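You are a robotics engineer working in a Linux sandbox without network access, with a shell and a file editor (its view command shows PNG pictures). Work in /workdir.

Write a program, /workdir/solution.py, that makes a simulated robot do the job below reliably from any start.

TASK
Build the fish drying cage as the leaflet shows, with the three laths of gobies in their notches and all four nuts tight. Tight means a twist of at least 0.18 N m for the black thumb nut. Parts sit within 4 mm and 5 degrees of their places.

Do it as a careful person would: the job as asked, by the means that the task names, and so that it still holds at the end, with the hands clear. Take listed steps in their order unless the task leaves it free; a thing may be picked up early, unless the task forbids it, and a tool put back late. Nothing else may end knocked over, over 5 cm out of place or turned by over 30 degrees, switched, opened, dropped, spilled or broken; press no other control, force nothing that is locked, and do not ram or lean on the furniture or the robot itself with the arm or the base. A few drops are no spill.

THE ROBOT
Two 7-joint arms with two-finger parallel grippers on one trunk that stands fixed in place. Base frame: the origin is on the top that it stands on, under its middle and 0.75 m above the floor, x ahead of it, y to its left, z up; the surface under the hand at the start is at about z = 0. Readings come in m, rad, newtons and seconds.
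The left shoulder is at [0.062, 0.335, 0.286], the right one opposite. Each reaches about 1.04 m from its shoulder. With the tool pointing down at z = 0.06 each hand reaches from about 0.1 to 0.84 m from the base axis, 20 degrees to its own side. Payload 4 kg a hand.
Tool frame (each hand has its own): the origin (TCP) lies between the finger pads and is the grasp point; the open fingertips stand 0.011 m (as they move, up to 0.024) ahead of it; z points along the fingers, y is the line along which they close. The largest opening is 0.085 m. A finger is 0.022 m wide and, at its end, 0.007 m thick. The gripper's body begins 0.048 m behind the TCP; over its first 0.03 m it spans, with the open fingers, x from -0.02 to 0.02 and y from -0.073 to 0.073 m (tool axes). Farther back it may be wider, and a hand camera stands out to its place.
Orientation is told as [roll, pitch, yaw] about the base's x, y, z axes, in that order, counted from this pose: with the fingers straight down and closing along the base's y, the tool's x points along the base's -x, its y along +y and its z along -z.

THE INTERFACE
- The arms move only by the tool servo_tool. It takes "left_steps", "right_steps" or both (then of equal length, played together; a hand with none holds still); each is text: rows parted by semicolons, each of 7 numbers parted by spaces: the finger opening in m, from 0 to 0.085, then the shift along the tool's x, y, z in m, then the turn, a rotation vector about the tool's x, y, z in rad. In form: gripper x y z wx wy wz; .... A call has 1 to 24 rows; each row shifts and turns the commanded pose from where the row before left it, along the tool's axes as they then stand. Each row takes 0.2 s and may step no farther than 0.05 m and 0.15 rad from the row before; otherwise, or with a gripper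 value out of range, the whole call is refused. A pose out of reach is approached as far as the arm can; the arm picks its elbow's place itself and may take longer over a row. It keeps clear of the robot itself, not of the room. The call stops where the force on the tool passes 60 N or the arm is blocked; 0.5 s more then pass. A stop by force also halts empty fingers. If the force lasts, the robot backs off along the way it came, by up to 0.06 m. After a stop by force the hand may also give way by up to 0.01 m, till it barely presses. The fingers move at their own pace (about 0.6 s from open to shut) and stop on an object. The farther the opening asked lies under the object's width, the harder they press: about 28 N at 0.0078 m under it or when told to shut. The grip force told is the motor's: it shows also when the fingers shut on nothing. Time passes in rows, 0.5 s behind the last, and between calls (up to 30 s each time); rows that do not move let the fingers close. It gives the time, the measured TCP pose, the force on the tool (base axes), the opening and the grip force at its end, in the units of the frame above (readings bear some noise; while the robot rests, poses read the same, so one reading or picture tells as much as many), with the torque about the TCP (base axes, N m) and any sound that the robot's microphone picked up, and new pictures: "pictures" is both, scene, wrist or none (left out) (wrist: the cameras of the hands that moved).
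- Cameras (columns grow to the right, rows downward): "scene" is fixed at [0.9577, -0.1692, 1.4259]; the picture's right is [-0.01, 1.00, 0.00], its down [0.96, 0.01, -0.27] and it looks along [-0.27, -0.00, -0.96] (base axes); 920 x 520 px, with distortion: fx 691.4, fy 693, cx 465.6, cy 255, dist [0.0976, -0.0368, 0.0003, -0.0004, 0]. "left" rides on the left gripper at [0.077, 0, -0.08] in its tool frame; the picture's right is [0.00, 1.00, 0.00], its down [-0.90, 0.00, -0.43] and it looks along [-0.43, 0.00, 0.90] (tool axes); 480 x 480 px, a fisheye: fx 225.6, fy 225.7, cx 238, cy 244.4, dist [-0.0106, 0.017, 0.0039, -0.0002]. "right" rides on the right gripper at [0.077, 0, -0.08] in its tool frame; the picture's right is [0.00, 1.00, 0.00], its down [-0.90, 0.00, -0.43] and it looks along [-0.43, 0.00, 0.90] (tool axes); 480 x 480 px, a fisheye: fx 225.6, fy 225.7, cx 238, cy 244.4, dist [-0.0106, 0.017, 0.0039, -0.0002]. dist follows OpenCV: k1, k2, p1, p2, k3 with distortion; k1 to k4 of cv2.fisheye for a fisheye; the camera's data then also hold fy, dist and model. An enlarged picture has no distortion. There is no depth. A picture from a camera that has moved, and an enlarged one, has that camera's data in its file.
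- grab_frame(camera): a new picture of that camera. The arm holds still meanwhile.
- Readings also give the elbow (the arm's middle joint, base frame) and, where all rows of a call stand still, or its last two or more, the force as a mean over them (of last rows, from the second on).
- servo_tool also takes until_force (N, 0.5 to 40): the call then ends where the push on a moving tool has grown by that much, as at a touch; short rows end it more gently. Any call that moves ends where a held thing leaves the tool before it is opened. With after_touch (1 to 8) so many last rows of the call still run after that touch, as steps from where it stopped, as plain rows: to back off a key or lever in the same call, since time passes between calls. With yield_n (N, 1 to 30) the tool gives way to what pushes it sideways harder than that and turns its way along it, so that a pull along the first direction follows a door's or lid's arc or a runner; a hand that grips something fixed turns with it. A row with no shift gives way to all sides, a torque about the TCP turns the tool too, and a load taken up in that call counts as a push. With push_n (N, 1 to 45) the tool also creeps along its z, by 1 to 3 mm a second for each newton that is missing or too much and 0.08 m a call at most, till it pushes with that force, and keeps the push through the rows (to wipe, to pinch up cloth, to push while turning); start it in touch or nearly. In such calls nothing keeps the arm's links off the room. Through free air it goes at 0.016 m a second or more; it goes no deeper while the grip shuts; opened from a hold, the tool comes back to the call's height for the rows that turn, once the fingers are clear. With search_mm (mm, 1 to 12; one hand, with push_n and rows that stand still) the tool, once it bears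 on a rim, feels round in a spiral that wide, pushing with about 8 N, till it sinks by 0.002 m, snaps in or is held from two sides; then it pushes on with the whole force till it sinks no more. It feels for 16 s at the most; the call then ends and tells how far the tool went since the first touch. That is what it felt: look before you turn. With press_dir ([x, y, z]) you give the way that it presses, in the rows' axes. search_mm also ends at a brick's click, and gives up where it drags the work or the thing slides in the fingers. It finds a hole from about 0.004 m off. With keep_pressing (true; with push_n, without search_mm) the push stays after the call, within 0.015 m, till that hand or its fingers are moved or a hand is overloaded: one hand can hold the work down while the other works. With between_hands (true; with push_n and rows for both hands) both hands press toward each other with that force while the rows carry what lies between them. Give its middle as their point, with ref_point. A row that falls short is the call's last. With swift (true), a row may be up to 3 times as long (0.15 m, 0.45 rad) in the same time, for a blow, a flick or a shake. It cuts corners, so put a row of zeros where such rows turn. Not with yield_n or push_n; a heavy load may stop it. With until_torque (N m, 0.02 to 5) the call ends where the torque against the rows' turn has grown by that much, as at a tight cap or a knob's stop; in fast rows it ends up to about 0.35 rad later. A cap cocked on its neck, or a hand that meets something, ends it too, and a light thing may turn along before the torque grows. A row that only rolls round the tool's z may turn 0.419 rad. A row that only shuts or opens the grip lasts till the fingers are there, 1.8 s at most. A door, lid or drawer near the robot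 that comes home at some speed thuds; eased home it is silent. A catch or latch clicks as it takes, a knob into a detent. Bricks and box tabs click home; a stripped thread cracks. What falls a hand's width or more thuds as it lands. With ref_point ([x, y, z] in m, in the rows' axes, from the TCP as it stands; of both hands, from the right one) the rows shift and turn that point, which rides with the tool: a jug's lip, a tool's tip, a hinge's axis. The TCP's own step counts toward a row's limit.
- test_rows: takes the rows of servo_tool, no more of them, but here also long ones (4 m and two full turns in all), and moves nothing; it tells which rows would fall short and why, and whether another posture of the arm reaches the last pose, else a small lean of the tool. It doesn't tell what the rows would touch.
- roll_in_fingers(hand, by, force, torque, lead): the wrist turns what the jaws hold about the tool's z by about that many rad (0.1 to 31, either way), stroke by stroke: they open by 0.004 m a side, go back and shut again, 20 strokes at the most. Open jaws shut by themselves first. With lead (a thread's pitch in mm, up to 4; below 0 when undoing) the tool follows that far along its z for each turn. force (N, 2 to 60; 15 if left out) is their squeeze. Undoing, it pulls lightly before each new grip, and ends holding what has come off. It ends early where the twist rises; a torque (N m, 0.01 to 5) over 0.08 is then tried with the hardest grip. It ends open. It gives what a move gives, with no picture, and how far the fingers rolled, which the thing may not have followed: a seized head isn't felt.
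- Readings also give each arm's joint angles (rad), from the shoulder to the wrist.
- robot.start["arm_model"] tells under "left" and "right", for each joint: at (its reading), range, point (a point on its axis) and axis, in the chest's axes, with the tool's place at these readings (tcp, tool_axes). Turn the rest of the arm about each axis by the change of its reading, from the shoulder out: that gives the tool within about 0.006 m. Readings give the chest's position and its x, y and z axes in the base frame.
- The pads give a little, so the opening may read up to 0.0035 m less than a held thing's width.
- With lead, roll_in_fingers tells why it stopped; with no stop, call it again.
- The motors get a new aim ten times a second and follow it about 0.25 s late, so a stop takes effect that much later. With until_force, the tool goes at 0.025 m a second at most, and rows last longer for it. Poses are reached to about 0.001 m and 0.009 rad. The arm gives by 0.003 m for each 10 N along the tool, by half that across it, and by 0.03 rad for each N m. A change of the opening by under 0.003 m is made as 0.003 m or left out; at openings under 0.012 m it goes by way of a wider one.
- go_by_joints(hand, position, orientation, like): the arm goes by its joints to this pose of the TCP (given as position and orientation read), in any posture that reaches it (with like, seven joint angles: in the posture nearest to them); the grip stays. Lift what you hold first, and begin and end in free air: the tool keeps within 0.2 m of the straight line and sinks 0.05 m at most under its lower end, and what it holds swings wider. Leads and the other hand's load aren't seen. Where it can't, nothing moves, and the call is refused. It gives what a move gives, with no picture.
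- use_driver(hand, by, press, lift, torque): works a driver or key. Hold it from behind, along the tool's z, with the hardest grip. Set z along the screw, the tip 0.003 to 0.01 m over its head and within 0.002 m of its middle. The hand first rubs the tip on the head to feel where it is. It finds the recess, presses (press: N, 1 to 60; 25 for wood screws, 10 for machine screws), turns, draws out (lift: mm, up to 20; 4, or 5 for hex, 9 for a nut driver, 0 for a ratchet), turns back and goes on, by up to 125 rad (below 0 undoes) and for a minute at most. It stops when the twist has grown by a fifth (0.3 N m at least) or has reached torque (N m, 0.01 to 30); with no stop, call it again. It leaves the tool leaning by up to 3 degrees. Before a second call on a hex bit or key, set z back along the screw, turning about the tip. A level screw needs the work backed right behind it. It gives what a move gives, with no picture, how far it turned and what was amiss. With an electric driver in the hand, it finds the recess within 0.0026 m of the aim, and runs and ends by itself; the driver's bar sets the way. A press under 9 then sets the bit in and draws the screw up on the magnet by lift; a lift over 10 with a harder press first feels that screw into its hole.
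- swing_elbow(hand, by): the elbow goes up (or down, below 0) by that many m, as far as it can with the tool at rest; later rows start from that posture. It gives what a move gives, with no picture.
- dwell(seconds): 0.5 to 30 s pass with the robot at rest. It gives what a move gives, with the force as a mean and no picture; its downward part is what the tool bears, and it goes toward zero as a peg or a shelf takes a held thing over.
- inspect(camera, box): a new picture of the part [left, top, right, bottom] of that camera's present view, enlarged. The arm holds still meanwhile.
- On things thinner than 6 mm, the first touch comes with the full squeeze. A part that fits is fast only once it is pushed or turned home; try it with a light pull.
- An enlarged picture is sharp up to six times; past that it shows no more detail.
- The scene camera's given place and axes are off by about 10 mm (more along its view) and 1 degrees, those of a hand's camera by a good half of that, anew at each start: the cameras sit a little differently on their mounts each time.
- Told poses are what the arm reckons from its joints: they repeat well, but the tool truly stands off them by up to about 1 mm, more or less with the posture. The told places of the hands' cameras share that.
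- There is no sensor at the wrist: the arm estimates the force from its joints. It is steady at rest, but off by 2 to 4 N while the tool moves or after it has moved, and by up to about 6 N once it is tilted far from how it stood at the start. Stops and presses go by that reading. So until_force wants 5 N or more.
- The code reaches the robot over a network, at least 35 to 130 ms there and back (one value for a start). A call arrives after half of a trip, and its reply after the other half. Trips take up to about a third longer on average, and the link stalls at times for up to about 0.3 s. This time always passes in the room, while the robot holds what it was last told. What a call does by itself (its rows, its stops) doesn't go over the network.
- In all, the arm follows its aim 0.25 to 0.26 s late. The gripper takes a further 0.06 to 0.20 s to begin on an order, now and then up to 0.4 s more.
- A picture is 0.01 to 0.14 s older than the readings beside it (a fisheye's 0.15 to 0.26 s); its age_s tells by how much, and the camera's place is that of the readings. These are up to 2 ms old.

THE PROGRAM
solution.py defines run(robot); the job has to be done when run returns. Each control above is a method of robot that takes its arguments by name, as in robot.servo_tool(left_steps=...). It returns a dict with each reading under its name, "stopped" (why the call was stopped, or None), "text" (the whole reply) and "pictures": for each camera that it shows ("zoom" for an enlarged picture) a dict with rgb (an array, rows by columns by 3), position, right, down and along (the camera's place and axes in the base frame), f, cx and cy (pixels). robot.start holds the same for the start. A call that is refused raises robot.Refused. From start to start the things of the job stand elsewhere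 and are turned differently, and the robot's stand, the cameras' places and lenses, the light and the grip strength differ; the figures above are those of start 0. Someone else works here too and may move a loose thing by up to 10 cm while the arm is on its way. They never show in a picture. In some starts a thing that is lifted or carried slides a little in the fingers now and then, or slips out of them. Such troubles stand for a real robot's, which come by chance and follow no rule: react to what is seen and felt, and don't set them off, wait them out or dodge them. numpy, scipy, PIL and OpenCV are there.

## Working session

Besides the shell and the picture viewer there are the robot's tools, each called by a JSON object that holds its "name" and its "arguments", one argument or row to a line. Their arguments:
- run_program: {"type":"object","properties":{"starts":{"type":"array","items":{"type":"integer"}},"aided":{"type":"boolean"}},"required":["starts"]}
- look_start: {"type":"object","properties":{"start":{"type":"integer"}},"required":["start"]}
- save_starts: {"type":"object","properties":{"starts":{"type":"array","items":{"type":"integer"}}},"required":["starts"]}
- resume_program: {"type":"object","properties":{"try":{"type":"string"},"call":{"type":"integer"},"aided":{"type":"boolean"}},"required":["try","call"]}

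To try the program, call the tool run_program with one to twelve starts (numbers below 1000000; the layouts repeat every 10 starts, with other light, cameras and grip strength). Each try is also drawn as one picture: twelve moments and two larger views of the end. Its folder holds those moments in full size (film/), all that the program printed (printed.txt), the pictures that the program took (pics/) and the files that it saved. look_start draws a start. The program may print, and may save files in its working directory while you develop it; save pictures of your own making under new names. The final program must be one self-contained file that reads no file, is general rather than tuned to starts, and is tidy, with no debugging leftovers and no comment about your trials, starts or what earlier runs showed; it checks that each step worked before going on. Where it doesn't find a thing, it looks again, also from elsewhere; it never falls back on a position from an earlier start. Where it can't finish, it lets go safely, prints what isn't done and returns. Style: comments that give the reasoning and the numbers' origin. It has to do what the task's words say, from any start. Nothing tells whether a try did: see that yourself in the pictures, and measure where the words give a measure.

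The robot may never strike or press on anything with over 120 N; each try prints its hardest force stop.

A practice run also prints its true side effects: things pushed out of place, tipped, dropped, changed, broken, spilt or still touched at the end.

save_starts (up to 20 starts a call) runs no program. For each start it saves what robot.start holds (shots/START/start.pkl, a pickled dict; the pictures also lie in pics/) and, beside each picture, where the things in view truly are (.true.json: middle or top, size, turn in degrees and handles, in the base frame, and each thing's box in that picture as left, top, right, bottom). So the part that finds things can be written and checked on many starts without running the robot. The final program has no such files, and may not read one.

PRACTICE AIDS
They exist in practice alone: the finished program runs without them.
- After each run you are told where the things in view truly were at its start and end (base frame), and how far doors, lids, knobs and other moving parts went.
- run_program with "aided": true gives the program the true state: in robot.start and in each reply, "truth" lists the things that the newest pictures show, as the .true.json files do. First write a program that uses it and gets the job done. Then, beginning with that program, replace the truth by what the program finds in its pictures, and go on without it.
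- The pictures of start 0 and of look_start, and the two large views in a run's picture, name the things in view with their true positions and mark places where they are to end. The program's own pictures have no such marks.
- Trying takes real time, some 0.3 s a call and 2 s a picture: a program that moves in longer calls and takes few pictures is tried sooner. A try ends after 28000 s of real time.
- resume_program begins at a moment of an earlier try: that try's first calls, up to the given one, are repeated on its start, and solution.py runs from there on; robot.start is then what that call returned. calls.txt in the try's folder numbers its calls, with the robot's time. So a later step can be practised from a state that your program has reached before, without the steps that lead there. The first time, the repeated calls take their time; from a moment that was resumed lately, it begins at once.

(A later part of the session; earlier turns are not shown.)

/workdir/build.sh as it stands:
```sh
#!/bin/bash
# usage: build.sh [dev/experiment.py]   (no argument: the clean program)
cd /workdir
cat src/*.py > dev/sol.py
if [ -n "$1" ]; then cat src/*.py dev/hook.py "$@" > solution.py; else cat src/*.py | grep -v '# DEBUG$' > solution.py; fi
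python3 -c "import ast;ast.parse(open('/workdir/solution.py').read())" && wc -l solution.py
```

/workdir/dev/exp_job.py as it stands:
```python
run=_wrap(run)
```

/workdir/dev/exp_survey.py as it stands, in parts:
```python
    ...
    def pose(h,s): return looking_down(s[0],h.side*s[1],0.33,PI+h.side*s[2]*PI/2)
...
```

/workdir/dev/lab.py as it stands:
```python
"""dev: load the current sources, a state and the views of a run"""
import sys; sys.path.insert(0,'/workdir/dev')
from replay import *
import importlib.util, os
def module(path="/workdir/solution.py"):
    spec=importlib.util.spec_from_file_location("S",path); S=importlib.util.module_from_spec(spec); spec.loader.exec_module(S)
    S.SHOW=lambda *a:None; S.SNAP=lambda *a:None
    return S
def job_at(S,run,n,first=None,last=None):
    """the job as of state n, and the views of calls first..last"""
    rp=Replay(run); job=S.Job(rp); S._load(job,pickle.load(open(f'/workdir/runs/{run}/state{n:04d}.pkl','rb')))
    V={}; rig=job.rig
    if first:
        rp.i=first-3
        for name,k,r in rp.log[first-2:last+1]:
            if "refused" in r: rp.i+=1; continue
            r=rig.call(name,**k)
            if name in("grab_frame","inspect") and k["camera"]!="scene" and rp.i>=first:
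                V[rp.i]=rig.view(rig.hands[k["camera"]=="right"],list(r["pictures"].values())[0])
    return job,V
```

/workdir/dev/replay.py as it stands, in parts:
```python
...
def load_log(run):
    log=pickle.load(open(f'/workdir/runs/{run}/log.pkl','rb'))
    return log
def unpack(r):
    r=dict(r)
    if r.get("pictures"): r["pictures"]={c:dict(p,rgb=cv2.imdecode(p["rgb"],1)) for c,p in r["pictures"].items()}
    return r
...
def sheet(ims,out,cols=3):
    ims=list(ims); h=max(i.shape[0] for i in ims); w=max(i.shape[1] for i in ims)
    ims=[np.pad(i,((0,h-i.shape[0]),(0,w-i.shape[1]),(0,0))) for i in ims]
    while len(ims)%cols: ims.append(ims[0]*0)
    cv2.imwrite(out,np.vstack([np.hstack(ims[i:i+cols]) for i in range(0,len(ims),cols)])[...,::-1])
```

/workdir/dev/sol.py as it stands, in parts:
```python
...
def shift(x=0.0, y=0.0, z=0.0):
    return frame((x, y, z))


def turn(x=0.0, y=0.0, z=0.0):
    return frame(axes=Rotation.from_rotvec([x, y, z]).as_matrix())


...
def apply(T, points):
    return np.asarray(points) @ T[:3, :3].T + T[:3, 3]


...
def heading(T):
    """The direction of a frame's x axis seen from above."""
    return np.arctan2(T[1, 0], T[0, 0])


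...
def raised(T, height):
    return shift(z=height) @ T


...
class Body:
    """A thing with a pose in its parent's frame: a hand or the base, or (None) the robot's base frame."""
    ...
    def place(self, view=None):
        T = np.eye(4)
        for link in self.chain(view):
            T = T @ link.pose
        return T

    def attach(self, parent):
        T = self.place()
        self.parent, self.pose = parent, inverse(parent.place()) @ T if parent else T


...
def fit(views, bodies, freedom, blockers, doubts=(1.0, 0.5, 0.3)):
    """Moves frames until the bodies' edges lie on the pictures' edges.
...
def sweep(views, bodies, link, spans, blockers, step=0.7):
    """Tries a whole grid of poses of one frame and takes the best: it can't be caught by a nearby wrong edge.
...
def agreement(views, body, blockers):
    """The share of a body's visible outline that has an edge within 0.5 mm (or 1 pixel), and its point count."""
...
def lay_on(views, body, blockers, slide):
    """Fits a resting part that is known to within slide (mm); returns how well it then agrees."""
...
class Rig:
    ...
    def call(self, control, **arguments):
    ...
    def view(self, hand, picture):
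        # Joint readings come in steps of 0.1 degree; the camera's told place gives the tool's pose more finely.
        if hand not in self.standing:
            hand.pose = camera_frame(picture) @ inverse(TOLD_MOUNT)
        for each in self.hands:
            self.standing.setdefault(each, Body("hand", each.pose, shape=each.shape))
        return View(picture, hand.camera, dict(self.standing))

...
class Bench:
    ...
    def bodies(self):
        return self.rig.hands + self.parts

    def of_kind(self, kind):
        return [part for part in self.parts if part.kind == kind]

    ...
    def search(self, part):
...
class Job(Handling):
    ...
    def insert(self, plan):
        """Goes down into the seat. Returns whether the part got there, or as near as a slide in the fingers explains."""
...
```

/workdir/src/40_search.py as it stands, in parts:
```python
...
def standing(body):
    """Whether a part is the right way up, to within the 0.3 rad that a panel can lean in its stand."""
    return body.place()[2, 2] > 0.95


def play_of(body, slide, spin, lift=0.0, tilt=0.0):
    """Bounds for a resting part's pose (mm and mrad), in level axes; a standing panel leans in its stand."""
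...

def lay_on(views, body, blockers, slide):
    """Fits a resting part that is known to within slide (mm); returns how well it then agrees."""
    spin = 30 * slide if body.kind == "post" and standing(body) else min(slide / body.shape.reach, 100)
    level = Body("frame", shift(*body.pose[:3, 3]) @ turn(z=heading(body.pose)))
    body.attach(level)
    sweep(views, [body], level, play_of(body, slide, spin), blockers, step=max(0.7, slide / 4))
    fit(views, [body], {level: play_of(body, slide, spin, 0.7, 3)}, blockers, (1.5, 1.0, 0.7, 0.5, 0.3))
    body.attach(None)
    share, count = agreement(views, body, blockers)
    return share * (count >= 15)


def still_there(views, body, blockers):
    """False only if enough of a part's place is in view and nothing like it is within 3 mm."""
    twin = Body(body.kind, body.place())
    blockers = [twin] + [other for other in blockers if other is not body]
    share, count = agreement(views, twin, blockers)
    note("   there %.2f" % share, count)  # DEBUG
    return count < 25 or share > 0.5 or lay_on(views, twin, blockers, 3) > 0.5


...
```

```bash
cd /workdir; python3 - <<'E'
import cv2,numpy as np
ims=[cv2.imread('runs/017_start62/'+f) for f in ('v0325_pick.jpg','v0334_held.jpg','v0338_far.jpg')]
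w=max(i.shape[1] for i in ims); cv2.imwrite('/tmp/a.jpg',np.vstack([np.pad(i,((0,0),(0,w-i.shape[1]),(0,0))) for i in ims]))
E
cat dev/truth.py; python3 - <<'E'
import sys; sys.path.insert(0,'/workdir/dev')
from lab import *
log=load_log('017_start62')
for i in (323,324,325,333,334,336,337,338,340,341,345,348,352,353,354,355,358):
    n,k,r=log[i]
    for t in r.get('truth',[]):
        if 'long' in str(t.get('name',t)) and (t['centre'][2]>0.08 or t['centre'][0]<0.45): print(i,n,{a:b for a,b in t.items() if a in('centre','yaw','tilt')}, r.get('right_position'), r.get('right_orientation'))
E
```

```text
import sys; sys.path.insert(0,'/workdir/dev')
from replay import *
# usage: truth.py run name first last : changes of the named things' true places
run=sys.argv[1]; log=load_log(run); name=sys.argv[2]; a,b=int(sys.argv[3]),int(sys.argv[4]); last=None
for j in range(a,min(b,len(log))):
    n,k,r=log[j]
    t=[(tuple(int(round(v*1000)) for v in x['centre']),x.get('yaw'),x.get('tilt')) for x in r.get("truth") or [] if name in x['name']]
    h=[(s[0],[int(round(v*1000)) for v in r[s+'_position']],round(r[s+'_opening']*1000)) for s in('left','right') if s+'_steps' in k or k.get('hand')==s or k.get('camera')==s] if 'left_position' in r else ''
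    new=[x for x in t if last is None or x not in last]
    print(j,n[:5],r.get('t'),h,new if new else '', (r.get('stopped') or '')[:60])
    if t: last=t
323 servo_tool {'centre': [0.428, -0.265, 0.074], 'yaw': 90.0, 'tilt': 8} [0.4295, -0.2668, 0.1854] [-0.058, 0.002, -1.571]
324 grab_frame {'centre': [0.428, -0.265, 0.074], 'yaw': 90.0, 'tilt': 8} None None
325 inspect {'centre': [0.428, -0.265, 0.074], 'yaw': 90.0, 'tilt': 8} None None
333 grab_frame {'centre': [0.423, -0.265, 0.074], 'yaw': 90.0, 'tilt': 4} None None
334 inspect {'centre': [0.423, -0.265, 0.074], 'yaw': 90.0, 'tilt': 4} None None
336 servo_tool {'centre': [0.407, 0.025, 0.278], 'yaw': 90.0, 'tilt': 1} [0.4075, 0.0202, 0.3387] [-0.008, 0.012, -1.566]
337 grab_frame {'centre': [0.407, 0.025, 0.278], 'yaw': 90.0, 'tilt': 1} None None
338 inspect {'centre': [0.407, 0.025, 0.278], 'yaw': 90.0, 'tilt': 1} None None
340 grab_frame {'centre': [0.407, 0.026, 0.232], 'yaw': 90.0, 'tilt': 3} None None
341 inspect {'centre': [0.407, 0.026, 0.232], 'yaw': 90.0, 'tilt': 3} None None
345 servo_tool {'centre': [0.407, 0.027, 0.232], 'yaw': 91.0, 'tilt': 2} [0.4071, 0.0201, 0.2926] [0.002, 0.089, -1.562]
348 grab_frame {'centre': [0.407, 0.027, 0.232], 'yaw': 90.0, 'tilt': 2} None None
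352 servo_tool {'centre': [0.414, 0.031, 0.224], 'yaw': 90.0, 'tilt': 4} [0.4146, 0.0222, 0.2837] [-0.004, 0.098, -1.565]
353 servo_tool {'centre': [0.41, 0.031, 0.232], 'yaw': 89.0, 'tilt': 4} [0.4082, 0.0228, 0.2922] [0.009, 0.089, -1.58]
354 grab_frame {'centre': [0.41, 0.031, 0.232], 'yaw': 89.0, 'tilt': 4} None None
355 inspect {'centre': [0.41, 0.031, 0.232], 'yaw': 89.0, 'tilt': 4} None None
358 grab_frame {'centre': [0.409, 0.028, 0.232], 'yaw': 89.0, 'tilt': 4} None None
```

View /tmp/a.jpg

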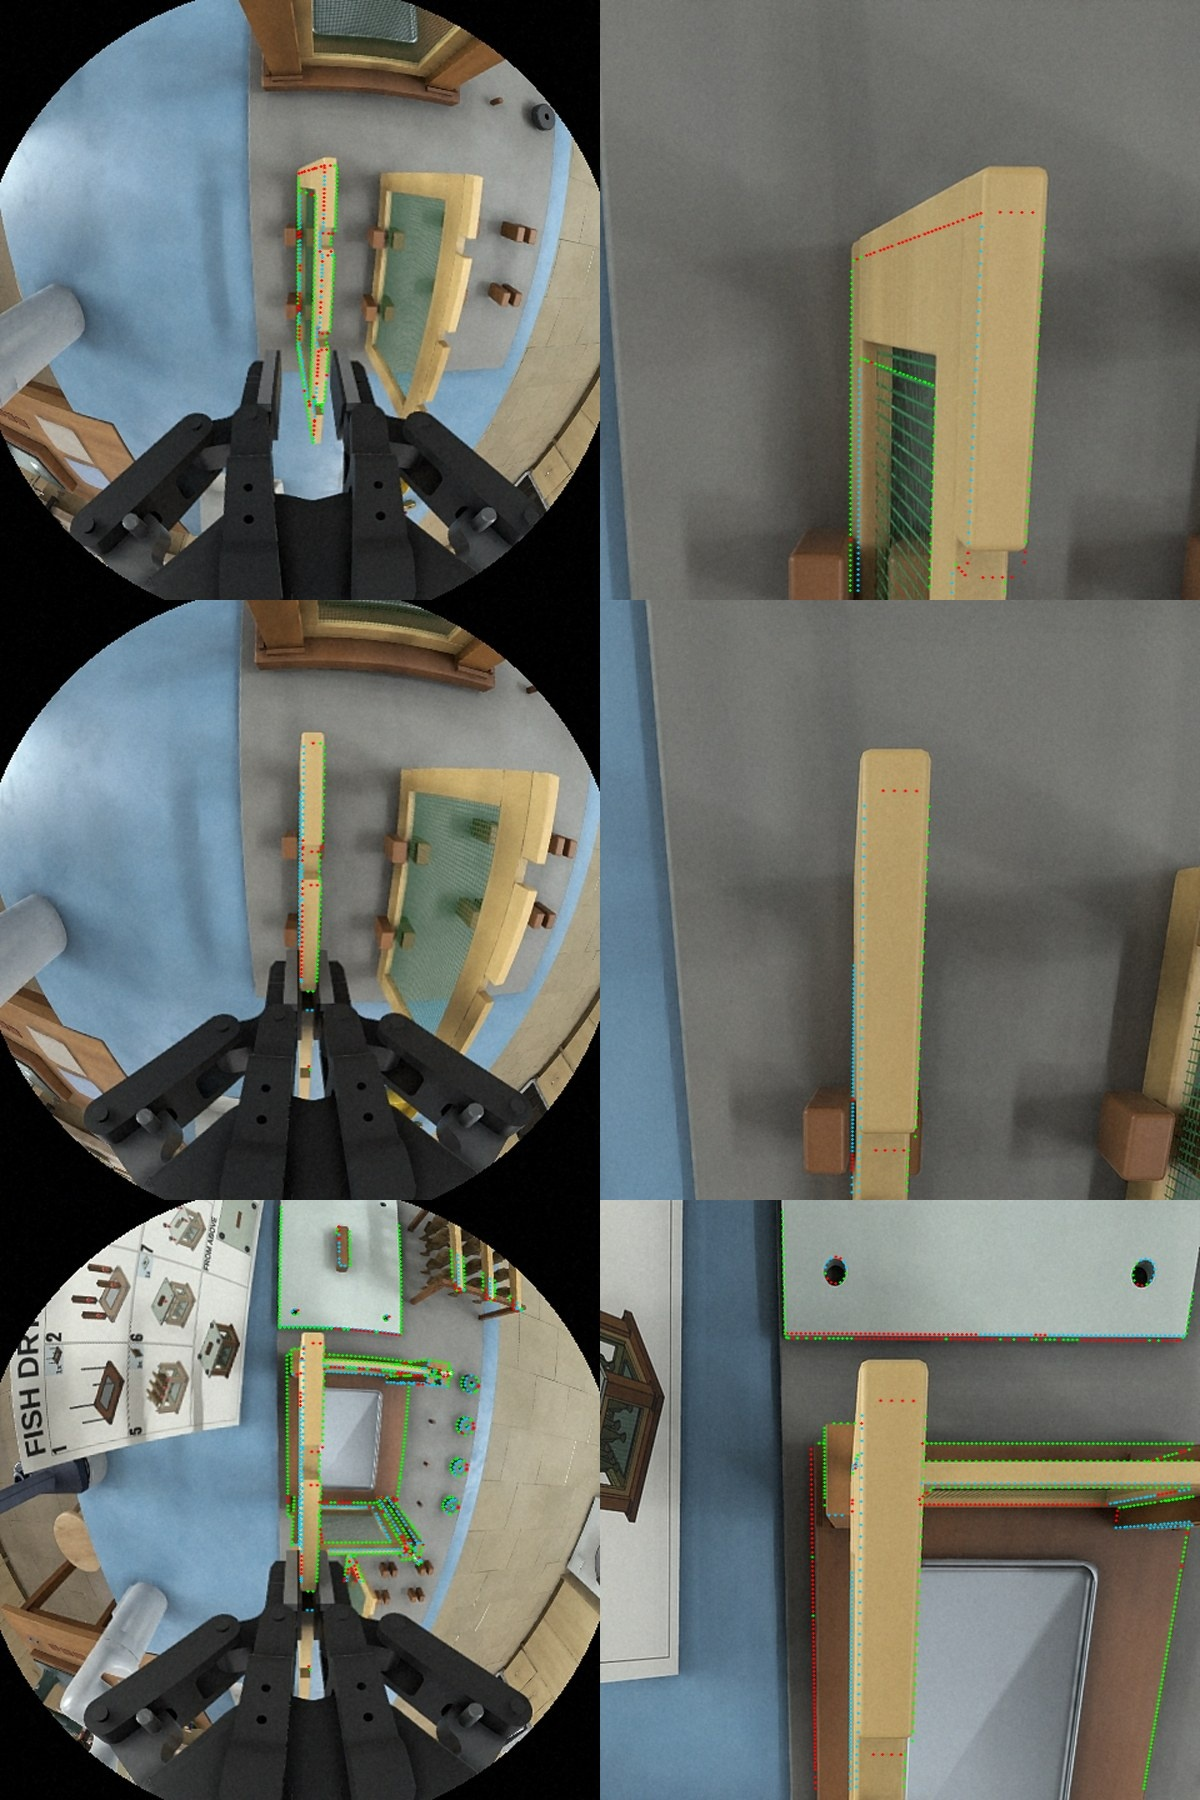

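```bash
cd /workdir; n=$(grep -n "SETBACK" runs/017_start64/notes.txt | head -1 | cut -d: -f1); sed -n "$((n-9)),$((n+75))p" runs/017_start64/notes.txt | cut -c1-150 | grep -v "^      lath.* 0\.[0-4]"; ls runs/017_start64 | grep jpg | tail -14 | tr '\n' ' '
```

```text
== state 375 t 475.0 fill
plan 
#379 pick lath left share 1.00 moved [-0.2 -0.1  0.2 -0.   0.1 -2.4] [585.6 109.8 116.1]
   miss [ 0.5 -0.2 -2.1  7.   5.2  1.5]
   miss [ 0.5 -0.2 -0.2  6.6  5.   1.8]
   there 0.97 102
   opening 8.0 34.9 [0.4 1.8 4. ]
#388    held share 0.96 [-0.7  0.   0.3  0.  -4.9  0. ] -> [-0.8  0.1  0.3  0.  -4.8 -1.1]
   call 390 servo_tool STOP stopped in row 20 (left hand): the held thing left the tool; the commanded pose is now the measured one | t: 502.3 / heard
SETBACK #390 the lath slipped out of the left hand
   elbow [  63.7   32.5   31.6  159.   -11.3  124.4 -233.4]
SEARCHED #410 lath
   elbow [ 26.   34.7 -35.4 157.3  11.5 124.8 236. ]
   elbow [  46.1   27.6   22.   165.3   -7.2  122.2 -237.2]
   elbow [ 15.9  41.5 -41.4 148.5  16.2 128.3 103.3]
   base 0.61 [ 474.1 -175.4   27.8] 1572
== state 432 t 564.6 fill
plan 
   elbow [  6.3  31.4 -45.9 163.5  13.3 123.2 233.5]
#438 pick lath left share 1.00 moved [ 0.1 -0.1  0.2  0.   0.2 -3.3] [630.8 110.  115.5]
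   miss [-1.   0.3  0.  -0.7 -3.3 -3.9]
   there 0.94 107
   opening 8.0 34.8 [-0.2  4.2  3.7]
#445    held share 0.96 [1.1 0.  0.5 0.  5.  0. ] -> [ 1.  -0.   0.5  0.   5.  -2.4]
   refit 0.73 0.73 [-0.1 -0.5 -0.1  1.5  0.1 -1.8] [-0.1 -0.5 -0.1  1.5  0.1 -1.8]
#449 far share 0.73 [ 0.8 -0.6  0.5  1.5  5.1 -4.2] [-1.2  6.1 44.6]
   base 0.69 [ 474.1 -175.9   27.8] 1575
   call 450 servo_tool STOP stopped in row 2 (left hand): touch | t: 597.4
   base 0.74 [ 473.6 -175.9   27.8] 1572
   miss [-3.5  1.5 68.4 24.  31.5 -0. ]
SETBACK #453 the left hand does not get where it is sent
   elbow [  74.7   33.9   47.5  159.2  -17.1  126.  -227.2]
SEARCHED #473 lath
   elbow [ 14.3  37.4 -53.1 156.7  18.7 125.8 229. ]
   base 0.58 [ 473.9 -175.3   27.8] 1571
== state 491 t 655.7 fill
plan 
   elbow [-19.7  32.1  61.8 121.8 -17.8 165.6  77.3]
   refit 0.67 0.46 [ 0.  -0.1 -0.   0.2 -0.   0.8] [-0.2 -0.5 10.   1.3 80.  -1.1]
#497 far share 0.67 [ 0.8 -0.6  0.4  1.7  5.1 -3.5] [-3.6  4.6 46.5]
   base 0.66 [ 474.7 -175.9   27.8] 1573
   call 498 servo_tool STOP stopped in row 2 (left hand): touch | t: 674.5
   base 0.68 [ 473.9 -175.8   27.8] 1569
   miss [-2.5  3.  68.4 15.9 28.1 -4.1]
SETBACK #501 the left hand does not get where it is sent
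SEARCHED #523 lath
   elbow [  57.8   62.3   49.9  115.9  -29.   142.2 -225.5]
   elbow [  64.6   32.8   32.8  158.7  -11.9  125.3 -233.2]
SEARCHED #543 lath
   elbow [ 22.   35.6 -41.5 156.9  13.8 125.3 233.9]
   base 0.56 [ 473.9 -175.5   27.8] 1570
== state 561 t 767.1 fill
plan 
#565 pick lath left share 0.74 moved [ -1.6  -3.   -0.2   0.    0.4 -15.9] [679.2 108.1 114.2]
   miss [-0.2 -0.1  0.9  0.2  5.2  1.5]
   there 0.69 103
   opening 22.5 34.9 [2.4 1.8 5.9]
SETBACK #573 the fingers did not close on the lath
   elbow [ 25.   90.6 -48.   42.1  39.8 175.2 114.1]
   elbow [ 30.4  61.4 -19.7 113.4  11.2 140.5 240.5]
SEARCHED #594 lath
      lath [672.1 107.4 114.4] 0.84
   elbow [  52.    61.3   38.2  115.2  -22.   141.4 -230.6]
   elbow [ 32.6  60.7 -10.8 113.6   6.1 140.1 243.8]
   elbow [ 53.8  76.6  64.1  93.2 -42.9 155.3 -94.2]
SEARCHED #616 lath
   elbow [  54.5   62.3   47.8  115.4  -27.4  142.4 -226.7]
SEARCHED #634 lath
   base 0.56 [ 474.  -175.4   27.8] 1570
== state 650 t 910.2 fill
plan 
   elbow [ 11.3  30.7 -39.4 163.4  11.  123.  236.1]
#656 pick lath left share 0.96 moved [-0.   0.3  0.2  0.1 -0.2 -3.4] [671.9 107.4 114.6]
   miss [-0.1  0.3  1.2  3.1 -0.2  3.9]
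   miss [-0.1 -0.1  0.3  2.5  0.   4.1]
v0352_hover.jpg v0375_placed.jpg v0379_pick.jpg v0388_held.jpg v0438_pick.jpg v0445_held.jpg v0449_far.jpg v0452_hover.jpg v0497_far.jpg v0500_hover.jpg v0565_pick.jpg v0656_pick.jpg v0754_pick.jpg v0843_pick.jpg 
```

```bash
cd /workdir; python3 dev/truth.py 017_start64 lath 388 455 | grep "((" | cut -c1-200 | head; python3 dev/truth.py 017_start63 lath 300 600 | grep "((\|left the" | cut -c1-200 | head -20; python3 - <<'E'
import sys; sys.path.insert(0,'/workdir/dev')
from lab import *
log=load_log('017_start64')
z=[unpack(r)['pictures']['zoom']['rgb'][...,:3] for n,k,r in log[391:432] if n=='inspect']
print([ (k['box'],round(r['pictures']['zoom']['f'])) for n,k,r in log[391:432] if n=='inspect'])
sheet(z[2:10],'/tmp/a.png',4)
E
```

```text
388 inspe None  [((675, 110, 70), 180.0, 0), ((630, 110, 70), 180.0, 0), ((586, 110, 70), 180.0, 0)] 
389 servo 497.5 [('l', [586, 110, 170], 8)] [((586, 110, 105), 180.0, 0)] 
390 servo 502.3 [('l', [474, -122, 257], 0)] [((471, -121, 107), -90.0, 0)] stopped in row 20 (left hand): the held thing left the tool;
446 servo 589.9 [('l', [630, 111, 170], 8)] [((630, 110, 105), 180.0, 0)] 
447 servo 595.1 [('l', [475, -122, 265], 8)] [((475, -122, 212), -90.0, 1), ((473, -121, 107), -90.0, 0)] 
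450 servo 597.4 [('l', [475, -123, 265], 8)] [((476, -123, 213), -90.0, 1)] stopped in row 2 (left hand): the force on the tool changed 
451 grab_ None  [((475, -123, 213), -90.0, 1)] 
453 grab_ None  [((475, -123, 213), -90.0, 0)] 
454 servo 600.9 [('l', [475, -124, 400], 8)] [((479, -128, 348), -90.0, 5), ((472, -122, 107), -90.0, 0)] 
300 inspe None  [((675, 110, 70), 180.0, 0), ((630, 110, 70), 180.0, 0), ((585, 110, 70), 180.0, 0)] 
335 servo 391.7 [('r', [408, -176, 157], 6)] [((675, 110, 70), -180.0, 0), ((630, 110, 70), -180.0, 0), ((585, 110, 70), -180.0, 0)] stopped in row 21 (right hand): the force on the tool change
397 servo 469.3 [('l', [585, 110, 134], 8)] [((585, 110, 70), 180.0, 0)] 
401 servo 472.6 [('l', [585, 110, 170], 8)] [((586, 110, 106), 180.0, 0)] 
402 servo 477.8 [('l', [472, -119, 232], 8)] [((473, -119, 168), -89.0, 0)] 
405 servo 481.4 [('l', [472, -120, 196], 8)] [((472, -120, 132), -89.0, 0)] 
409 servo 484.2 [('l', [471, -120, 197], 8)] [((471, -120, 133), -89.0, 0)] 
411 servo 487.3 [('l', [471, -119, 179], 8)] [((471, -120, 115), -89.0, 0)] 
412 servo 488.8 [('l', [471, -120, 171], 8)] [((472, -120, 107), -89.0, 0)] 
430 servo 511.5 [('r', [629, 105, 135], 8)] [((629, 110, 70), 180.0, 0)] 
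434 servo 514.2 [('r', [629, 105, 162], 0)] [((630, 110, 70), -180.0, 0)] stopped in row 7 (right hand): the held thing left the tool;
482 servo 588.3 [('r', [630, 105, 135], 8)] [((631, 110, 70), 180.0, 0)] 
486 servo 591.7 [('r', [630, 105, 171], 8)] [((630, 109, 106), 180.0, 0)] 
487 servo 597.1 [('r', [468, -229, 234], 8)] [((473, -229, 169), 91.0, 0)] 
491 servo 601.5 [('r', [468, -229, 197], 8)] [((472, -229, 132), 91.0, 0)] 
494 grab_ None  [((472, -229, 133), 91.0, 0)] 
495 servo 604.4 [('r', [468, -230, 197], 8)] [((473, -230, 132), 91.0, 0)] 
497 servo 605.6 [('r', [467, -230, 197], 8)] [((472, -230, 132), 91.0, 0)] 
499 servo 608.7 [('r', [467, -230, 180], 8)] [((472, -230, 115), 91.0, 0)] 
500 servo 610.6 [('r', [467, -230, 172], 8)] [((471, -230, 107), 91.0, 0)] stopped in row 5 (right hand): the force on the tool changed
[([136, 123, 336, 323], 450), ([137, 122, 337, 322], 450), ([140, 122, 340, 322], 450), ([141, 125, 341, 325], 452), ([137, 126, 337, 326], 453), ([136, 123, 336, 323], 450), ([136, 122, 336, 322], 450), ([139, 122, 339, 322], 450), ([141, 124, 341, 324], 451)]
```

View /tmp/a.png

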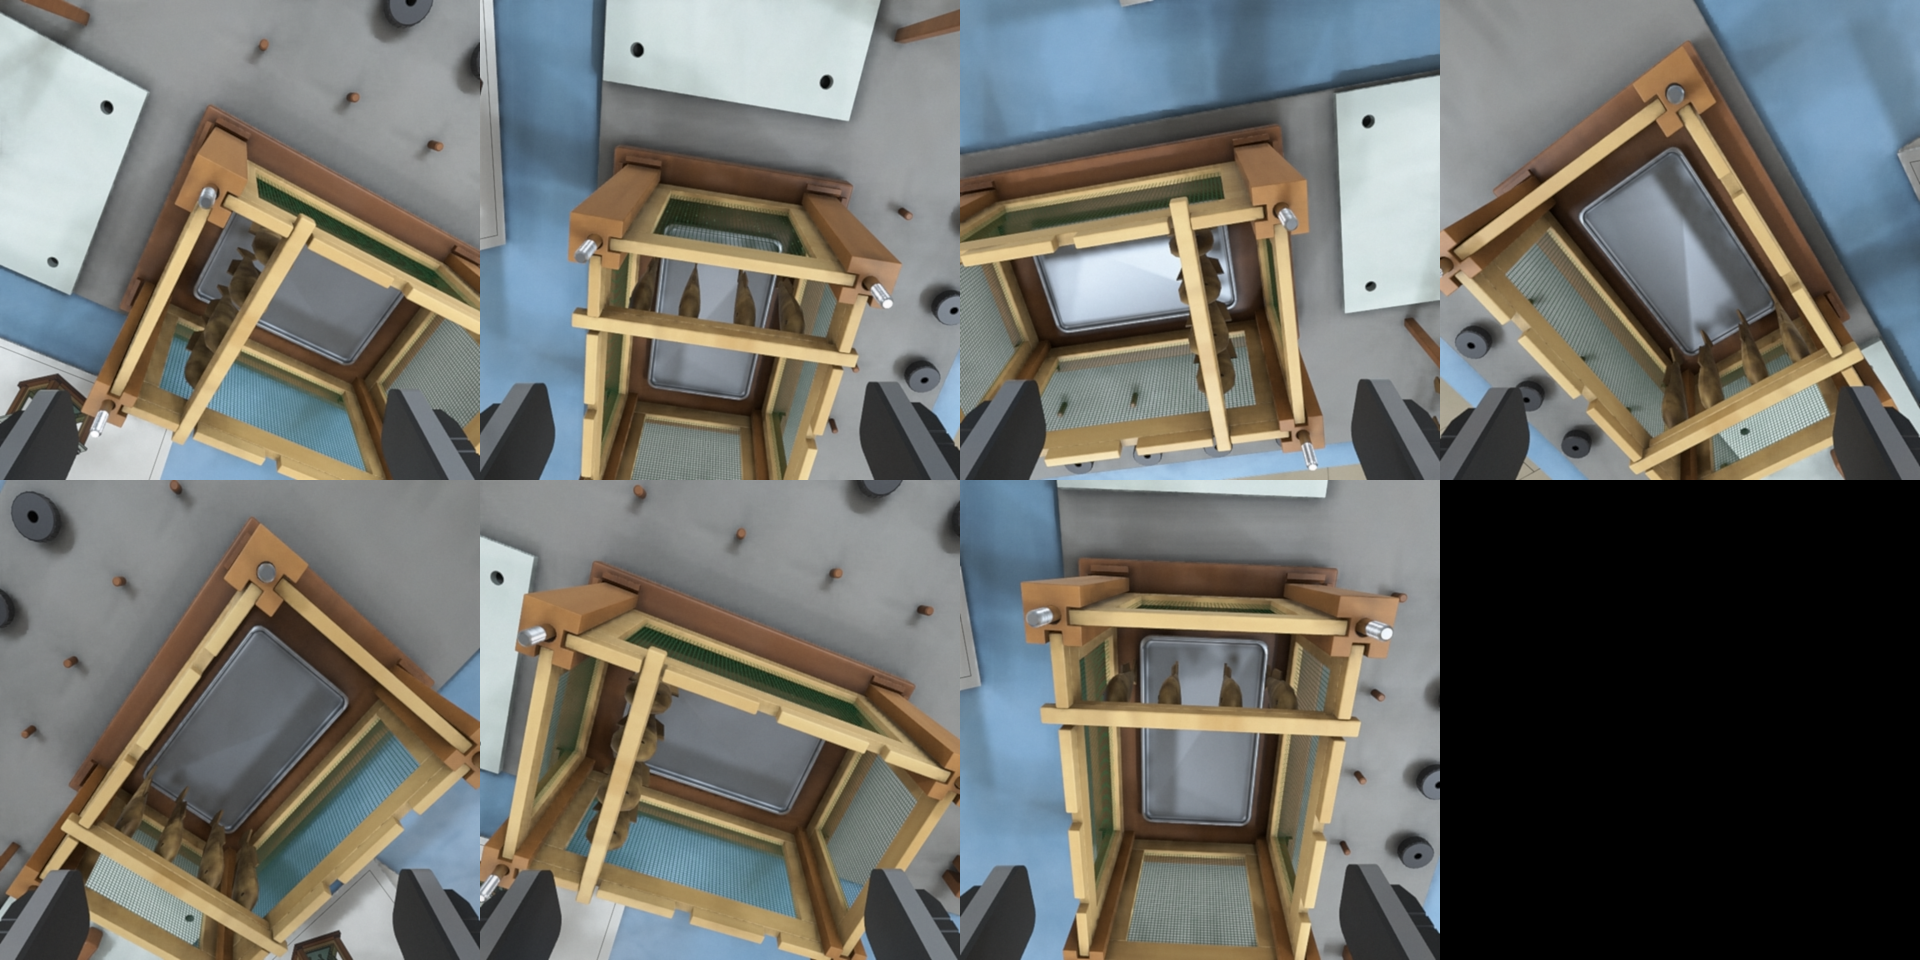

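```bash
cd /workdir; python3 - <<'E'
import re,glob,collections
import numpy as np
C=collections.defaultdict(collections.Counter); sh=collections.defaultdict(list)
for f in sorted(glob.glob('runs/01[457]*/notes.txt')):
    kind=None;n=0
    for l in open(f):
        m=re.search(r'pick (.*?) (left|right) share ([\d.]+)',l)
        if m:
            kind=m.group(1);n=0; sh[kind].append(float(m.group(3)))
            if float(m.group(3))<0.8 and kind!='nut': print(f[5:17],l.strip()[:120])
        if ' peck ' in l: n+=1
        if ' placed ' in l and n: C[kind][n]+=1; n=0
        m=re.search(r'refit ([\d.]+) ([\d.]+) \[(.*?)\] \[(.*?)\]',l)
        if m and float(m.group(2))>float(m.group(1))+0.04 and '017_start62' not in f: print('   ',f[5:17],kind,l.strip()[:120])
for k in C: print(k,sorted(C[k].items()),np.percentile(sh[k],[0,10,50]))
E
grep -h "placed post" runs/017*/notes.txt | python3 -c "
import sys,re,numpy as np
A=np.array([[float(x) for x in re.findall(r'-?[\d.]+',l.split('share')[1])] for l in sys.stdin]); np.set_printoptions(precision=2,suppress=True); print(len(A),np.abs(A).max(0),A.std(0),A[:,0].min())"; grep -c "t .* square" runs/017*/notes.txt | tr '\n' ' '
```

```text
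014_start24/ #210 pick long panel right share 0.77 moved [ 2.7  1.2 -0.1 57.3  0.3 -3.4] [ 493.9 -462.4    7. ]
    015_start20/ nut refit 0.25 0.75 [ 0.1  0.2  0.  -1.   0.   0. ] [ -1.    0.1   6.6  -0.5 -80.2  -0. ]
    015_start22/ nut refit 0.57 0.74 [ 1.1 -0.2  0.3  0.6  0.8 -0. ] [  1.2  -0.2   3.4   1.2 -79.9   0. ]
    015_start23/ post refit 0.82 0.96 [ 0.   0.   0.1  3.  -0.5 -0.4] [-0.2  0.1  3.2  2.4 -5.5 -1. ]
    015_start23/ short panel refit 0.77 0.95 [ 0.7 -0.5  0.1 -0.7  2.9 -2.2] [ 0.5 -0.5 10.1 -1.6 -2.7 -0.1]
015_start23/ #341 pick long panel right share 0.44 moved [-3.4 -3.  -0.4 99.8 -2.4 -8.2] [ 498.  -468.2    7.1]
    015_start26/ nut refit 0.61 0.75 [ 0.8 -0.   0.2  0.2  0.6 -0. ] [-0.7 -0.1  3.5  0.9  0.1 -0. ]
    015_start27/ post refit 0.78 0.95 [ 0.4  0.  -0.1  6.3  5.  -0. ] [ 0.3 -0.   3.2  6.6  0.2 -0.2]
    015_start29/ roof refit 0.91 0.96 [-0.7 -0.7  4.7 -3.2  5.2 -0.1] [-0.8 -0.8  4.9 -3.5  1.9 -1.2]
015_start32/ #295 pick long panel right share 0.67 moved [-0.3 -2.8 -0.1 53.9  0.9 -5.4] [ 422.5 -265.9    7.6]
    015_start32/ long panel refit 0.86 0.91 [ 0.6  0.3  0.   2.  -0.   2.3] [ 0.1 -0.2  9.9 -0.6 80.7  3.3]
    015_start32/ lath refit 0.88 0.96 [-0.3 -0.2  0.1  0.1 -0.7 -0.6] [ 0.5 -0.1 10.   0.7  0.5 -0.1]
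017_start60/ #343 pick long panel right share 0.64 moved [-2.2  1.2  0.4 89.9 -0.2 -4. ] [ 419.  -467.7    7.8]
    017_start60/ long panel refit 0.88 0.94 [-1.2  0.1 -0.3 -2.3  0.9  1.8] [ -0.1   0.4 -10.   -0.3 -79.9   1.5]
    017_start60/ long panel refit 0.90 0.98 [ 0.5 -0.  -0.   1.8  0.1  1.1] [-0.3 -0.2  9.7 -0.6  0.5 -0.1]
017_start62/ #325 pick long panel right share 0.75 moved [-2.5  2.2 -2.2 95.7 -0.1 -1.2] [ 417.8 -268.4    5.4]
    017_start63/ lath refit 0.83 0.95 [-1.5  0.   0.1  0.1 -2.4 -0.5] [  0.9  -0.2  10.    0.9 -78.2  -0.7]
    017_start64/ long panel refit 0.84 0.97 [-1.   0.4  0.2  1.8 -0.9  3.1] [ 0.5  0.3 10.3  0.2 -1.5  1.5]
017_start64/ #565 pick lath left share 0.74 moved [ -1.6  -3.   -0.2   0.    0.4 -15.9] [679.2 108.1 114.2]
017_start64/ #754 pick lath left share 0.69 moved [ 0.4  0.7 -0.2  0.  -0.2  6.5] [677.6 109.7 113.9]
    017_start65/ long panel refit 0.77 0.93 [-0.1  0.  -0.   1.6  0.5  0.1] [ 4.4  0.  -0.3  5.2  2.5 -1. ]
017_start66/ #293 pick long panel right share 0.67 moved [-0.7 -2.8  0.2 50.4 -2.7 -5.4] [ 498.8 -265.6    7.5]
    017_start70/ post refit 0.64 0.72 [ 0.8 -0.1  0.   5.8  1.7  0. ] [ 1.6 -0.  10.3  7.4  2.3 -0.5]
    017_start70/ post refit 0.77 0.99 [-0.1  0.   0.3  1.   0.9 -0.6] [-0.7 -0.1  3.4 -0.3 -0.7 -0.9]
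017_start70/ #631 pick roof right share 0.48 moved [  5.2 -11.4  -0.4  -3.1   1.   -3.8] [470.1 115.9   7.9]
post [(1, 106), (2, 10), (3, 1), (4, 2), (7, 1)] [0.93 0.95 0.98]
short panel [(1, 56), (2, 4)] [0.82  0.919 0.955]
long panel [(1, 46), (2, 4)] [0.44 0.8  0.9 ]
lath [(1, 58)] [0.69  0.966 1.   ]
roof [(1, 20), (11, 1)] [0.48 0.95 0.97]
nut [(1, 14), (2, 3), (4, 1)] [0.79  0.813 0.85 ]
74 [  0.99   0.7    0.9    1.2    7.8    6.7  115.4 ] [ 0.02  0.24  0.3   0.3   2.46  2.01 19.24] 0.92
runs/017_start60/notes.txt:4 runs/017_start61/notes.txt:4 runs/017_start62/notes.txt:0 runs/017_start63/notes.txt:4 runs/017_start64/notes.txt:0 runs/017_start65/notes.txt:5 runs/017_start66/notes.txt:5 runs/017_start68/notes.txt:4 runs/017_start69/notes.txt:4 runs/017_start70/notes.txt:4 
```

```bash
cd /workdir; cat > dev/holds.py <<'E'
import sys; sys.path.insert(0,'/workdir/dev')
from replay import *
import re,glob
from scipy.spatial.transform import Rotation
np.set_printoptions(precision=1,suppress=True,linewidth=200)
NAME={'post':'post','short panel':'short','long panel':'long','lath':'lath','roof':'roof','nut':'nut'}
def rel(log,i,hand,kind):
    for j in range(i,i-12,-1):
        if 'left_position' in log[j][2]: r=log[j][2]; break
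    p=np.array(r[hand+'_position']); Rm=Rotation.from_euler('xyz',r[hand+'_orientation']).as_matrix()@np.diag([-1,1,-1])
    for j in range(i,i-5,-1):
        t=[x for x in log[j][2].get('truth') or [] if NAME[kind] in x['name'] and np.linalg.norm(np.array(x['centre'])-p)<0.09]
        if t: return Rm.T@(np.array(t[0]['centre'])-p)*1e3,t[0]['tilt']
    return np.full(3,np.nan),None
for f in sorted(glob.glob('/workdir/runs/'+sys.argv[1]+'*/notes.txt')):
    run=f.split('/')[-2]; log=None
    for l in open(f):
        m=re.search(r'pick (.*?) (left|right) share',l)
        if m: kind,hand=m.groups()
        m=re.search(r'#(\d+) +held share.*-> \[(.*)\]',l)
        if m: i0=int(m.group(1)); h0=np.array(m.group(2).split(),float)
        m=re.search(r'#(\d+) far share ([\d.]+) \[(.*?)\]',l)
        if m:
            i=int(m.group(1)); h=np.array(m.group(3).split(),float); log=log or load_log(run)
            a,_=rel(log,i0,hand,kind); b,tilt=rel(log,i,hand,kind)
            if np.abs(h-h0)[[0,2]].max()>1.5 or abs(h-h0)[4]>20 or np.nanmax(np.r_[np.abs(b-a)[[0,2]],0])>2: print(run,i,kind,'est',(h-h0)[[0,2,4]],'true',(b-a)[[0,2]],tilt)
E
python3 dev/holds.py 015; python3 dev/holds.py 017
```

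```text
015_start20 175 post est [ 0.   0.  -0.1] true [70.4 20.7] 0
015_start22 665 nut est [ 0.  -0.1  0. ] true [-48.6  -0.2] 1
015_start23 38 post est [-0.2  3.3 -5.5] true [-0.3  2.7] 1
015_start23 167 post est [-0.1  0.  -0.4] true [69.1 20. ] 0
015_start23 256 short panel est [ 0.5 10.1 -2.7] true [-0.4 17.8] 0
015_start26 629 nut est [ 0.  -0.1 -0.1] true [-49.8  -0.8] 1
015_start27 196 post est [0.3 3.2 0.2] true [0.9 3.6] 0
015_start27 348 short panel est [ 0.8  0.2 -3.6] true [-0.3  7.1] 0
015_start31 168 post est [ 0.3  0.8 -6.3] true [-0.5  2.8] 1
015_start32 308 long panel est [ 0.8  0.  -0.1] true [0.1 3.6] 0
015_start32 346 long panel est [0.6 0.  0. ] true [-0.6  3.7] 1
015_start32 462 lath est [0.5 9.9 0.5] true [-1.4  6. ] 0
017_start60 175 post est [ 0.   0.  -0.7] true [69.7 19.5] 0
017_start60 355 long panel est [ -0.2 -10.  -79.9] true [ 0.1 -0.1] 0
017_start62 191 post est [ 0.2  0.  -0.5] true [0.3 4.1] 1
017_start62 338 long panel est [  3.1  -9.8 -81.6] true [ 0.1 -0.6] 1
017_start62 600 long panel est [  12.2  -58.8 -242.5] true [ 28.1 -27. ] 54
017_start62 818 long panel est [  21.4  -83.6 -246.8] true [-27.4 -26.2] 12
017_start63 183 post est [-0.1  0.1 -0.1] true [71.1 20.1] 0
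017_start63 529 lath est [  0.9  10.  -78.2] true [-1.7  6.5] 1
017_start64 177 post est [ 0.  -0.1  0.7] true [70.8 19.6] 0
017_start64 223 short panel est [ 0.2  0.  -0.1] true [-0.2  3.8] 0
017_start64 349 long panel est [ 0.4 10.4 -1.5] true [ 0.4 13.5] 1
017_start64 449 lath est [-0.2  0.   0.1] true [ -1.9 -11.9] 1
017_start64 497 lath est [-0.2 -0.1  0.1] true [ -2.4 -12.5] 1
017_start65 173 post est [ 0.   0.  -1.5] true [70.4 20.6] 0
017_start65 345 long panel est [ 4.3 -0.4  2.5] true [ 0.5 -0.9] 0
017_start65 418 lath est [-1.4  0.1 -2.4] true [-1.4  3.8] 1
017_start66 221 short panel est [-0.2  0.  -2. ] true [-2.3  0.6] 0
017_start66 264 short panel est [-0.2  0.  -2.8] true [-2.1 -0. ] 0
017_start68 185 post est [ 0.1 -0.1 -0.8] true [69.9 20.7] 0
017_start70 38 post est [ 1.5 10.4  2.2] true [ 0.7 13.9] 1
017_start70 183 post est [-0.1  0.   0.2] true [69.8 21. ] 1
017_start70 469 lath est [-0.4  0.1 -0.7] true [-0.2  2.7] 0
```

```bash
cd /workdir; cat dev/replay.py | head -50; cat > dev/cases.py <<'E'
"""dev: the pick / held / far moments of runs, with truth"""
from lab import *
import re,glob
from scipy.spatial.transform import Rotation
NAME={'post':'post','short panel':'short','long panel':'long','lath':'lath','roof':'roof','nut':'nut'}
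def cases(prefix,kinds):
    for f in sorted(glob.glob('/workdir/runs/'+prefix+'*/notes.txt')):
        run=f.split('/')[-2]; c=None; state=None
        for l in open(f):
            if l.startswith('== state'): state=int(l.split()[2])
            if l.startswith('SETBACK'): break
            m=re.search(r'#(\d+) pick (.*?) (left|right) share.*\[(.*)\]',l)
            if m: c=dict(run=run,state=state,pick=int(m.group(1)),kind=m.group(2),hand=m.group(3),at=np.array(re.findall(r'-?[\d.]+',m.group(4)),float)*1e-3)
            m=re.search(r'#(\d+) +held share.*-> \[(.*)\]',l)
            if m: c['held']=int(m.group(1)); c['h0']=np.array(m.group(2).split(),float)*1e-3
            m=re.search(r'#(\d+) far share',l)
            if m and c and 'far' not in c:
                c['far']=int(m.group(1))
                if c['kind'] in kinds: yield c
def burst(log,i):
    j=i
    while log[j][0]!='grab_frame': j-=1
    return j,i
def truth_at(log,i,kind,near):
    for j in range(i,i-6,-1):
        t=[x for x in log[j][2].get('truth') or [] if NAME[kind] in x['name']]
        t=[x for x in t if np.linalg.norm(np.array(x['centre'])-near)<0.03]
        if t: return t[0]
def views_at(S,job,log,i):
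    rp=job.rig.robot; a,b=burst(log,i); k=a
    while 'left_position' not in log[k][2]: k-=1
    rp.i=k-1; V=[]
    for name,kw,r in log[k:b+1]:
        r=job.rig.call(name,**kw)
        if rp.i>=a: V.append(job.rig.view(job.rig.hands[kw['camera']=='right'],list(r['pictures'].values())[0]))
    return V
E
cat > dev/t9.py <<'E'
from cases import *
S=module(); np.set_printoptions(precision=1,suppress=True,linewidth=200); E=[]
import time; t0=time.time()
for c in list(cases('017',sys.argv[1].split(',')))+list(cases('015',sys.argv[1].split(','))):
    job,_=job_at(S,c['run'],c['state']); log=job.rig.robot.log; V=views_at(S,job,log,c['pick'])
    part=min(job.bench.of_kind(c['kind']),key=lambda p:np.linalg.norm(p.place()[:3,3]-c['at']))
    share=S.settle(V,part,job.bench.bodies()) if hasattr(S,'settle') else S.lay_on(V,part,job.bench.bodies(),float(sys.argv[2]))
    mid=S.apply(part.pose,part.shape.middle); t=truth_at(log,c['pick'],c['kind'],mid)
    e=(mid-t['centre'])*1e3; E.append([*e,share])
    if share<0.85 or np.abs(e[:2]).max()>2: print(c['run'],c['pick'],c['kind'],round(share,2),e,round(np.degrees(np.arccos(part.pose[2,2])),1),t['tilt'])
E=np.array(E); print(len(E),E.mean(0),E.std(0),np.percentile(E[:,3],[0,10,50])*100,time.time()-t0)
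E
cd dev; python3 t9.py "long panel,short panel" 2.5
```

```text
"""dev: load logs, replay them, draw overlays"""
import sys, pickle, importlib, cv2, numpy as np, glob
sys.path.insert(0,'/workdir/dev')
def load_log(run):
    log=pickle.load(open(f'/workdir/runs/{run}/log.pkl','rb'))
    return log
def unpack(r):
    r=dict(r)
    if r.get("pictures"): r["pictures"]={c:dict(p,rgb=cv2.imdecode(p["rgb"],1)) for c,p in r["pictures"].items()}
    return r
class End(BaseException): pass
class Replay:
    class Refused(Exception): pass
    def __init__(s,run,stop=None):
        s.log=load_log(run); s.start=unpack(s.log[0][2]); s.i=0; s.stop=stop
    def __getattr__(s,name):
        def g(**k):
            s.i+=1
            if s.i>=len(s.log) or (s.stop and s.i>s.stop): raise End(f"end at {s.i}")
            n,kk,r=s.log[s.i]
            if n!=name: raise End(f"diverged at {s.i}: {name} vs {n}")
            if "refused" in r: raise s.Refused(r["refused"])
            return unpack(r)
        return g
def views_of(S,run,stop=None):
    """all views of a log, with a rig"""
    log=load_log(run); rp=Replay(run); rig=S.Rig(rp); V=[]
    for n,k,r in log[1:stop]:
        if "refused" in r: rp.i+=1; continue
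        r=rig.call(n,**k)
        if n in("grab_frame","inspect") and k["camera"]!="scene":
            h=rig.hands[k["camera"]=="right"]; v=rig.view(h,list(r["pictures"].values())[0]); v.index=rp.i; V.append(v)
    return rig,V
def draw(S,view,bodies,blockers,up=1.5,label=""):
    im=cv2.resize(view.rgb.astype(np.uint8),None,fx=up,fy=up,interpolation=cv2.INTER_CUBIC)
    for c in S.contours([view],bodies,blockers):
        off,st=c.nearest_edges(0.3e-3); ok=(np.abs(off)<np.maximum(1,0.5e-3*c.scale))&(st>S.FAINT)
        for u,cr,o in zip(c.pixels,c.crease,ok):
            cv2.circle(im,tuple(int(a) for a in np.round(((u+.5)*up-.5)*16)),14,((0,255,0) if not cr else (0,200,255)) if o else (255,0,0),-1,cv2.LINE_AA,4)
    cv2.putText(im,label,(4,16),0,.5,(255,0,255),1)
    return im
def sheet(ims,out,cols=3):
    ims=list(ims); h=max(i.shape[0] for i in ims); w=max(i.shape[1] for i in ims)
    ims=[np.pad(i,((0,h-i.shape[0]),(0,w-i.shape[1]),(0,0))) for i in ims]
    while len(ims)%cols: ims.append(ims[0]*0)
    cv2.imwrite(out,np.vstack([np.hstack(ims[i:i+cols]) for i in range(0,len(ims),cols)])[...,::-1])
017_start60 343 long panel 0.64 [ 0.6 -2.6 -0.4] 8.3 8
017_start62 325 long panel 0.75 [-0.4 -3.4 -2.8] 8.5 8
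017_start65 331 long panel 0.82 [-0.2  4.6 -1.1] 8.6 8
017_start66 293 long panel 0.67 [ 2.7 -0.7 -0.3] 6.0 8
017_start66 350 long panel 0.84 [ 1.3  0.  -0.2] 7.5 8
017_start70 218 short panel 0.82 [-0.9  0.4 -1. ] 1.8 1
017_start70 345 long panel 0.83 [-0.   0.3 -0.8] 8.5 8
015_start23 301 long panel 0.83 [0.2 0.2 0.4] 8.0 8
015_start32 295 long panel 0.79 [ 0.9 -0.7  0. ] 7.3 8
015_start32 333 long panel 0.64 [ 1.6 -1.1 -0.5] 6.8 8
69 [ 0.  -0.1 -0.5  0.9] [0.7 0.9 0.5 0.1] [63.6 82.9 92.7] 31.91170573234558
```

```bash
cd /workdir; python3 - <<'E'
def sub(path, old, new):
    s=open(path).read(); assert s.count(old)==1,(path,old,s.count(old)); open(path,'w').write(s.replace(old,new))
F='src/40_search.py'
s=open(F).read(); a=s.index('def lay_on('); b=s.index('def still_there(')
s=s[:a]+'''def lay_on(views, body, blockers, slide):
    """Fits a resting part that is known to within slide (mm); returns how well it then agrees."""
    spin = 30 * slide if body.kind == "post" and standing(body) else min(slide / body.shape.reach, 100)
    height, results = body.pose[2, 3], []
    for _ in range(3):  # a sweep holds only for small moves, so it is repeated from its result
        body.pose = raised(body.pose, height - body.pose[2, 3])
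        level = Body("frame", shift(*body.pose[:3, 3]) @ turn(z=heading(body.pose)))
        body.attach(level)
        sweep(views, [body], level, play_of(body, slide, spin), blockers, step=max(0.7, slide / 4))
        fit(views, [body], {level: play_of(body, slide, spin, 0.5, 3)}, blockers, (1.5, 1.0, 0.7, 0.5, 0.3))
        body.attach(None)
        share, count = agreement(views, body, blockers)
        results.append((share * (count >= 15), body.pose))
        if not 0.4 < share < 0.9:
            break
    share, body.pose = max(results, key=lambda result: result[0])
    return share


'''+s[b:]
open(F,'w').write(s)
E
./build.sh dev/exp_job.py; cd dev; (python3 t9.py "long panel,short panel" 2.5 > /tmp/o1 &  python3 t9.py "long panel,short panel" 5 > /tmp/o2; wait); cat /tmp/o1 /tmp/o2
```

```text
1926 solution.py
017_start65 331 long panel 0.83 [-0.2  4.5 -0.8] 8.6 8
017_start70 218 short panel 0.82 [-0.9  0.4 -1.1] 1.8 1
017_start70 345 long panel 0.83 [ 0.   0.4 -0.7] 8.5 8
69 [-0.1  0.  -0.5  0.9] [0.6 0.7 0.4 0. ] [81.8 87.9 92.8] 70.43898630142212
017_start65 291 long panel 0.79 [ 6.1 -8.2  0.1] 3.3 8
017_start65 331 long panel 0.84 [ 6.4  0.1 -0.5] 3.0 8
017_start70 218 short panel 0.82 [-0.9  0.4 -1.1] 1.8 1
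017_start70 345 long panel 0.83 [ 0.   0.3 -0.8] 8.5 8
015_start23 301 long panel 0.82 [4.9 0.  0.1] 3.9 8
015_start32 295 long panel 0.75 [ 5.8 -9.2  0.4] 2.8 8
015_start32 333 long panel 0.83 [ 5.8 -1.1 -0.5] 2.8 8
69 [ 0.3 -0.3 -0.5  0.9] [1.6 1.5 0.5 0.1] [74.9 85.6 92.3] 70.63263630867004
```

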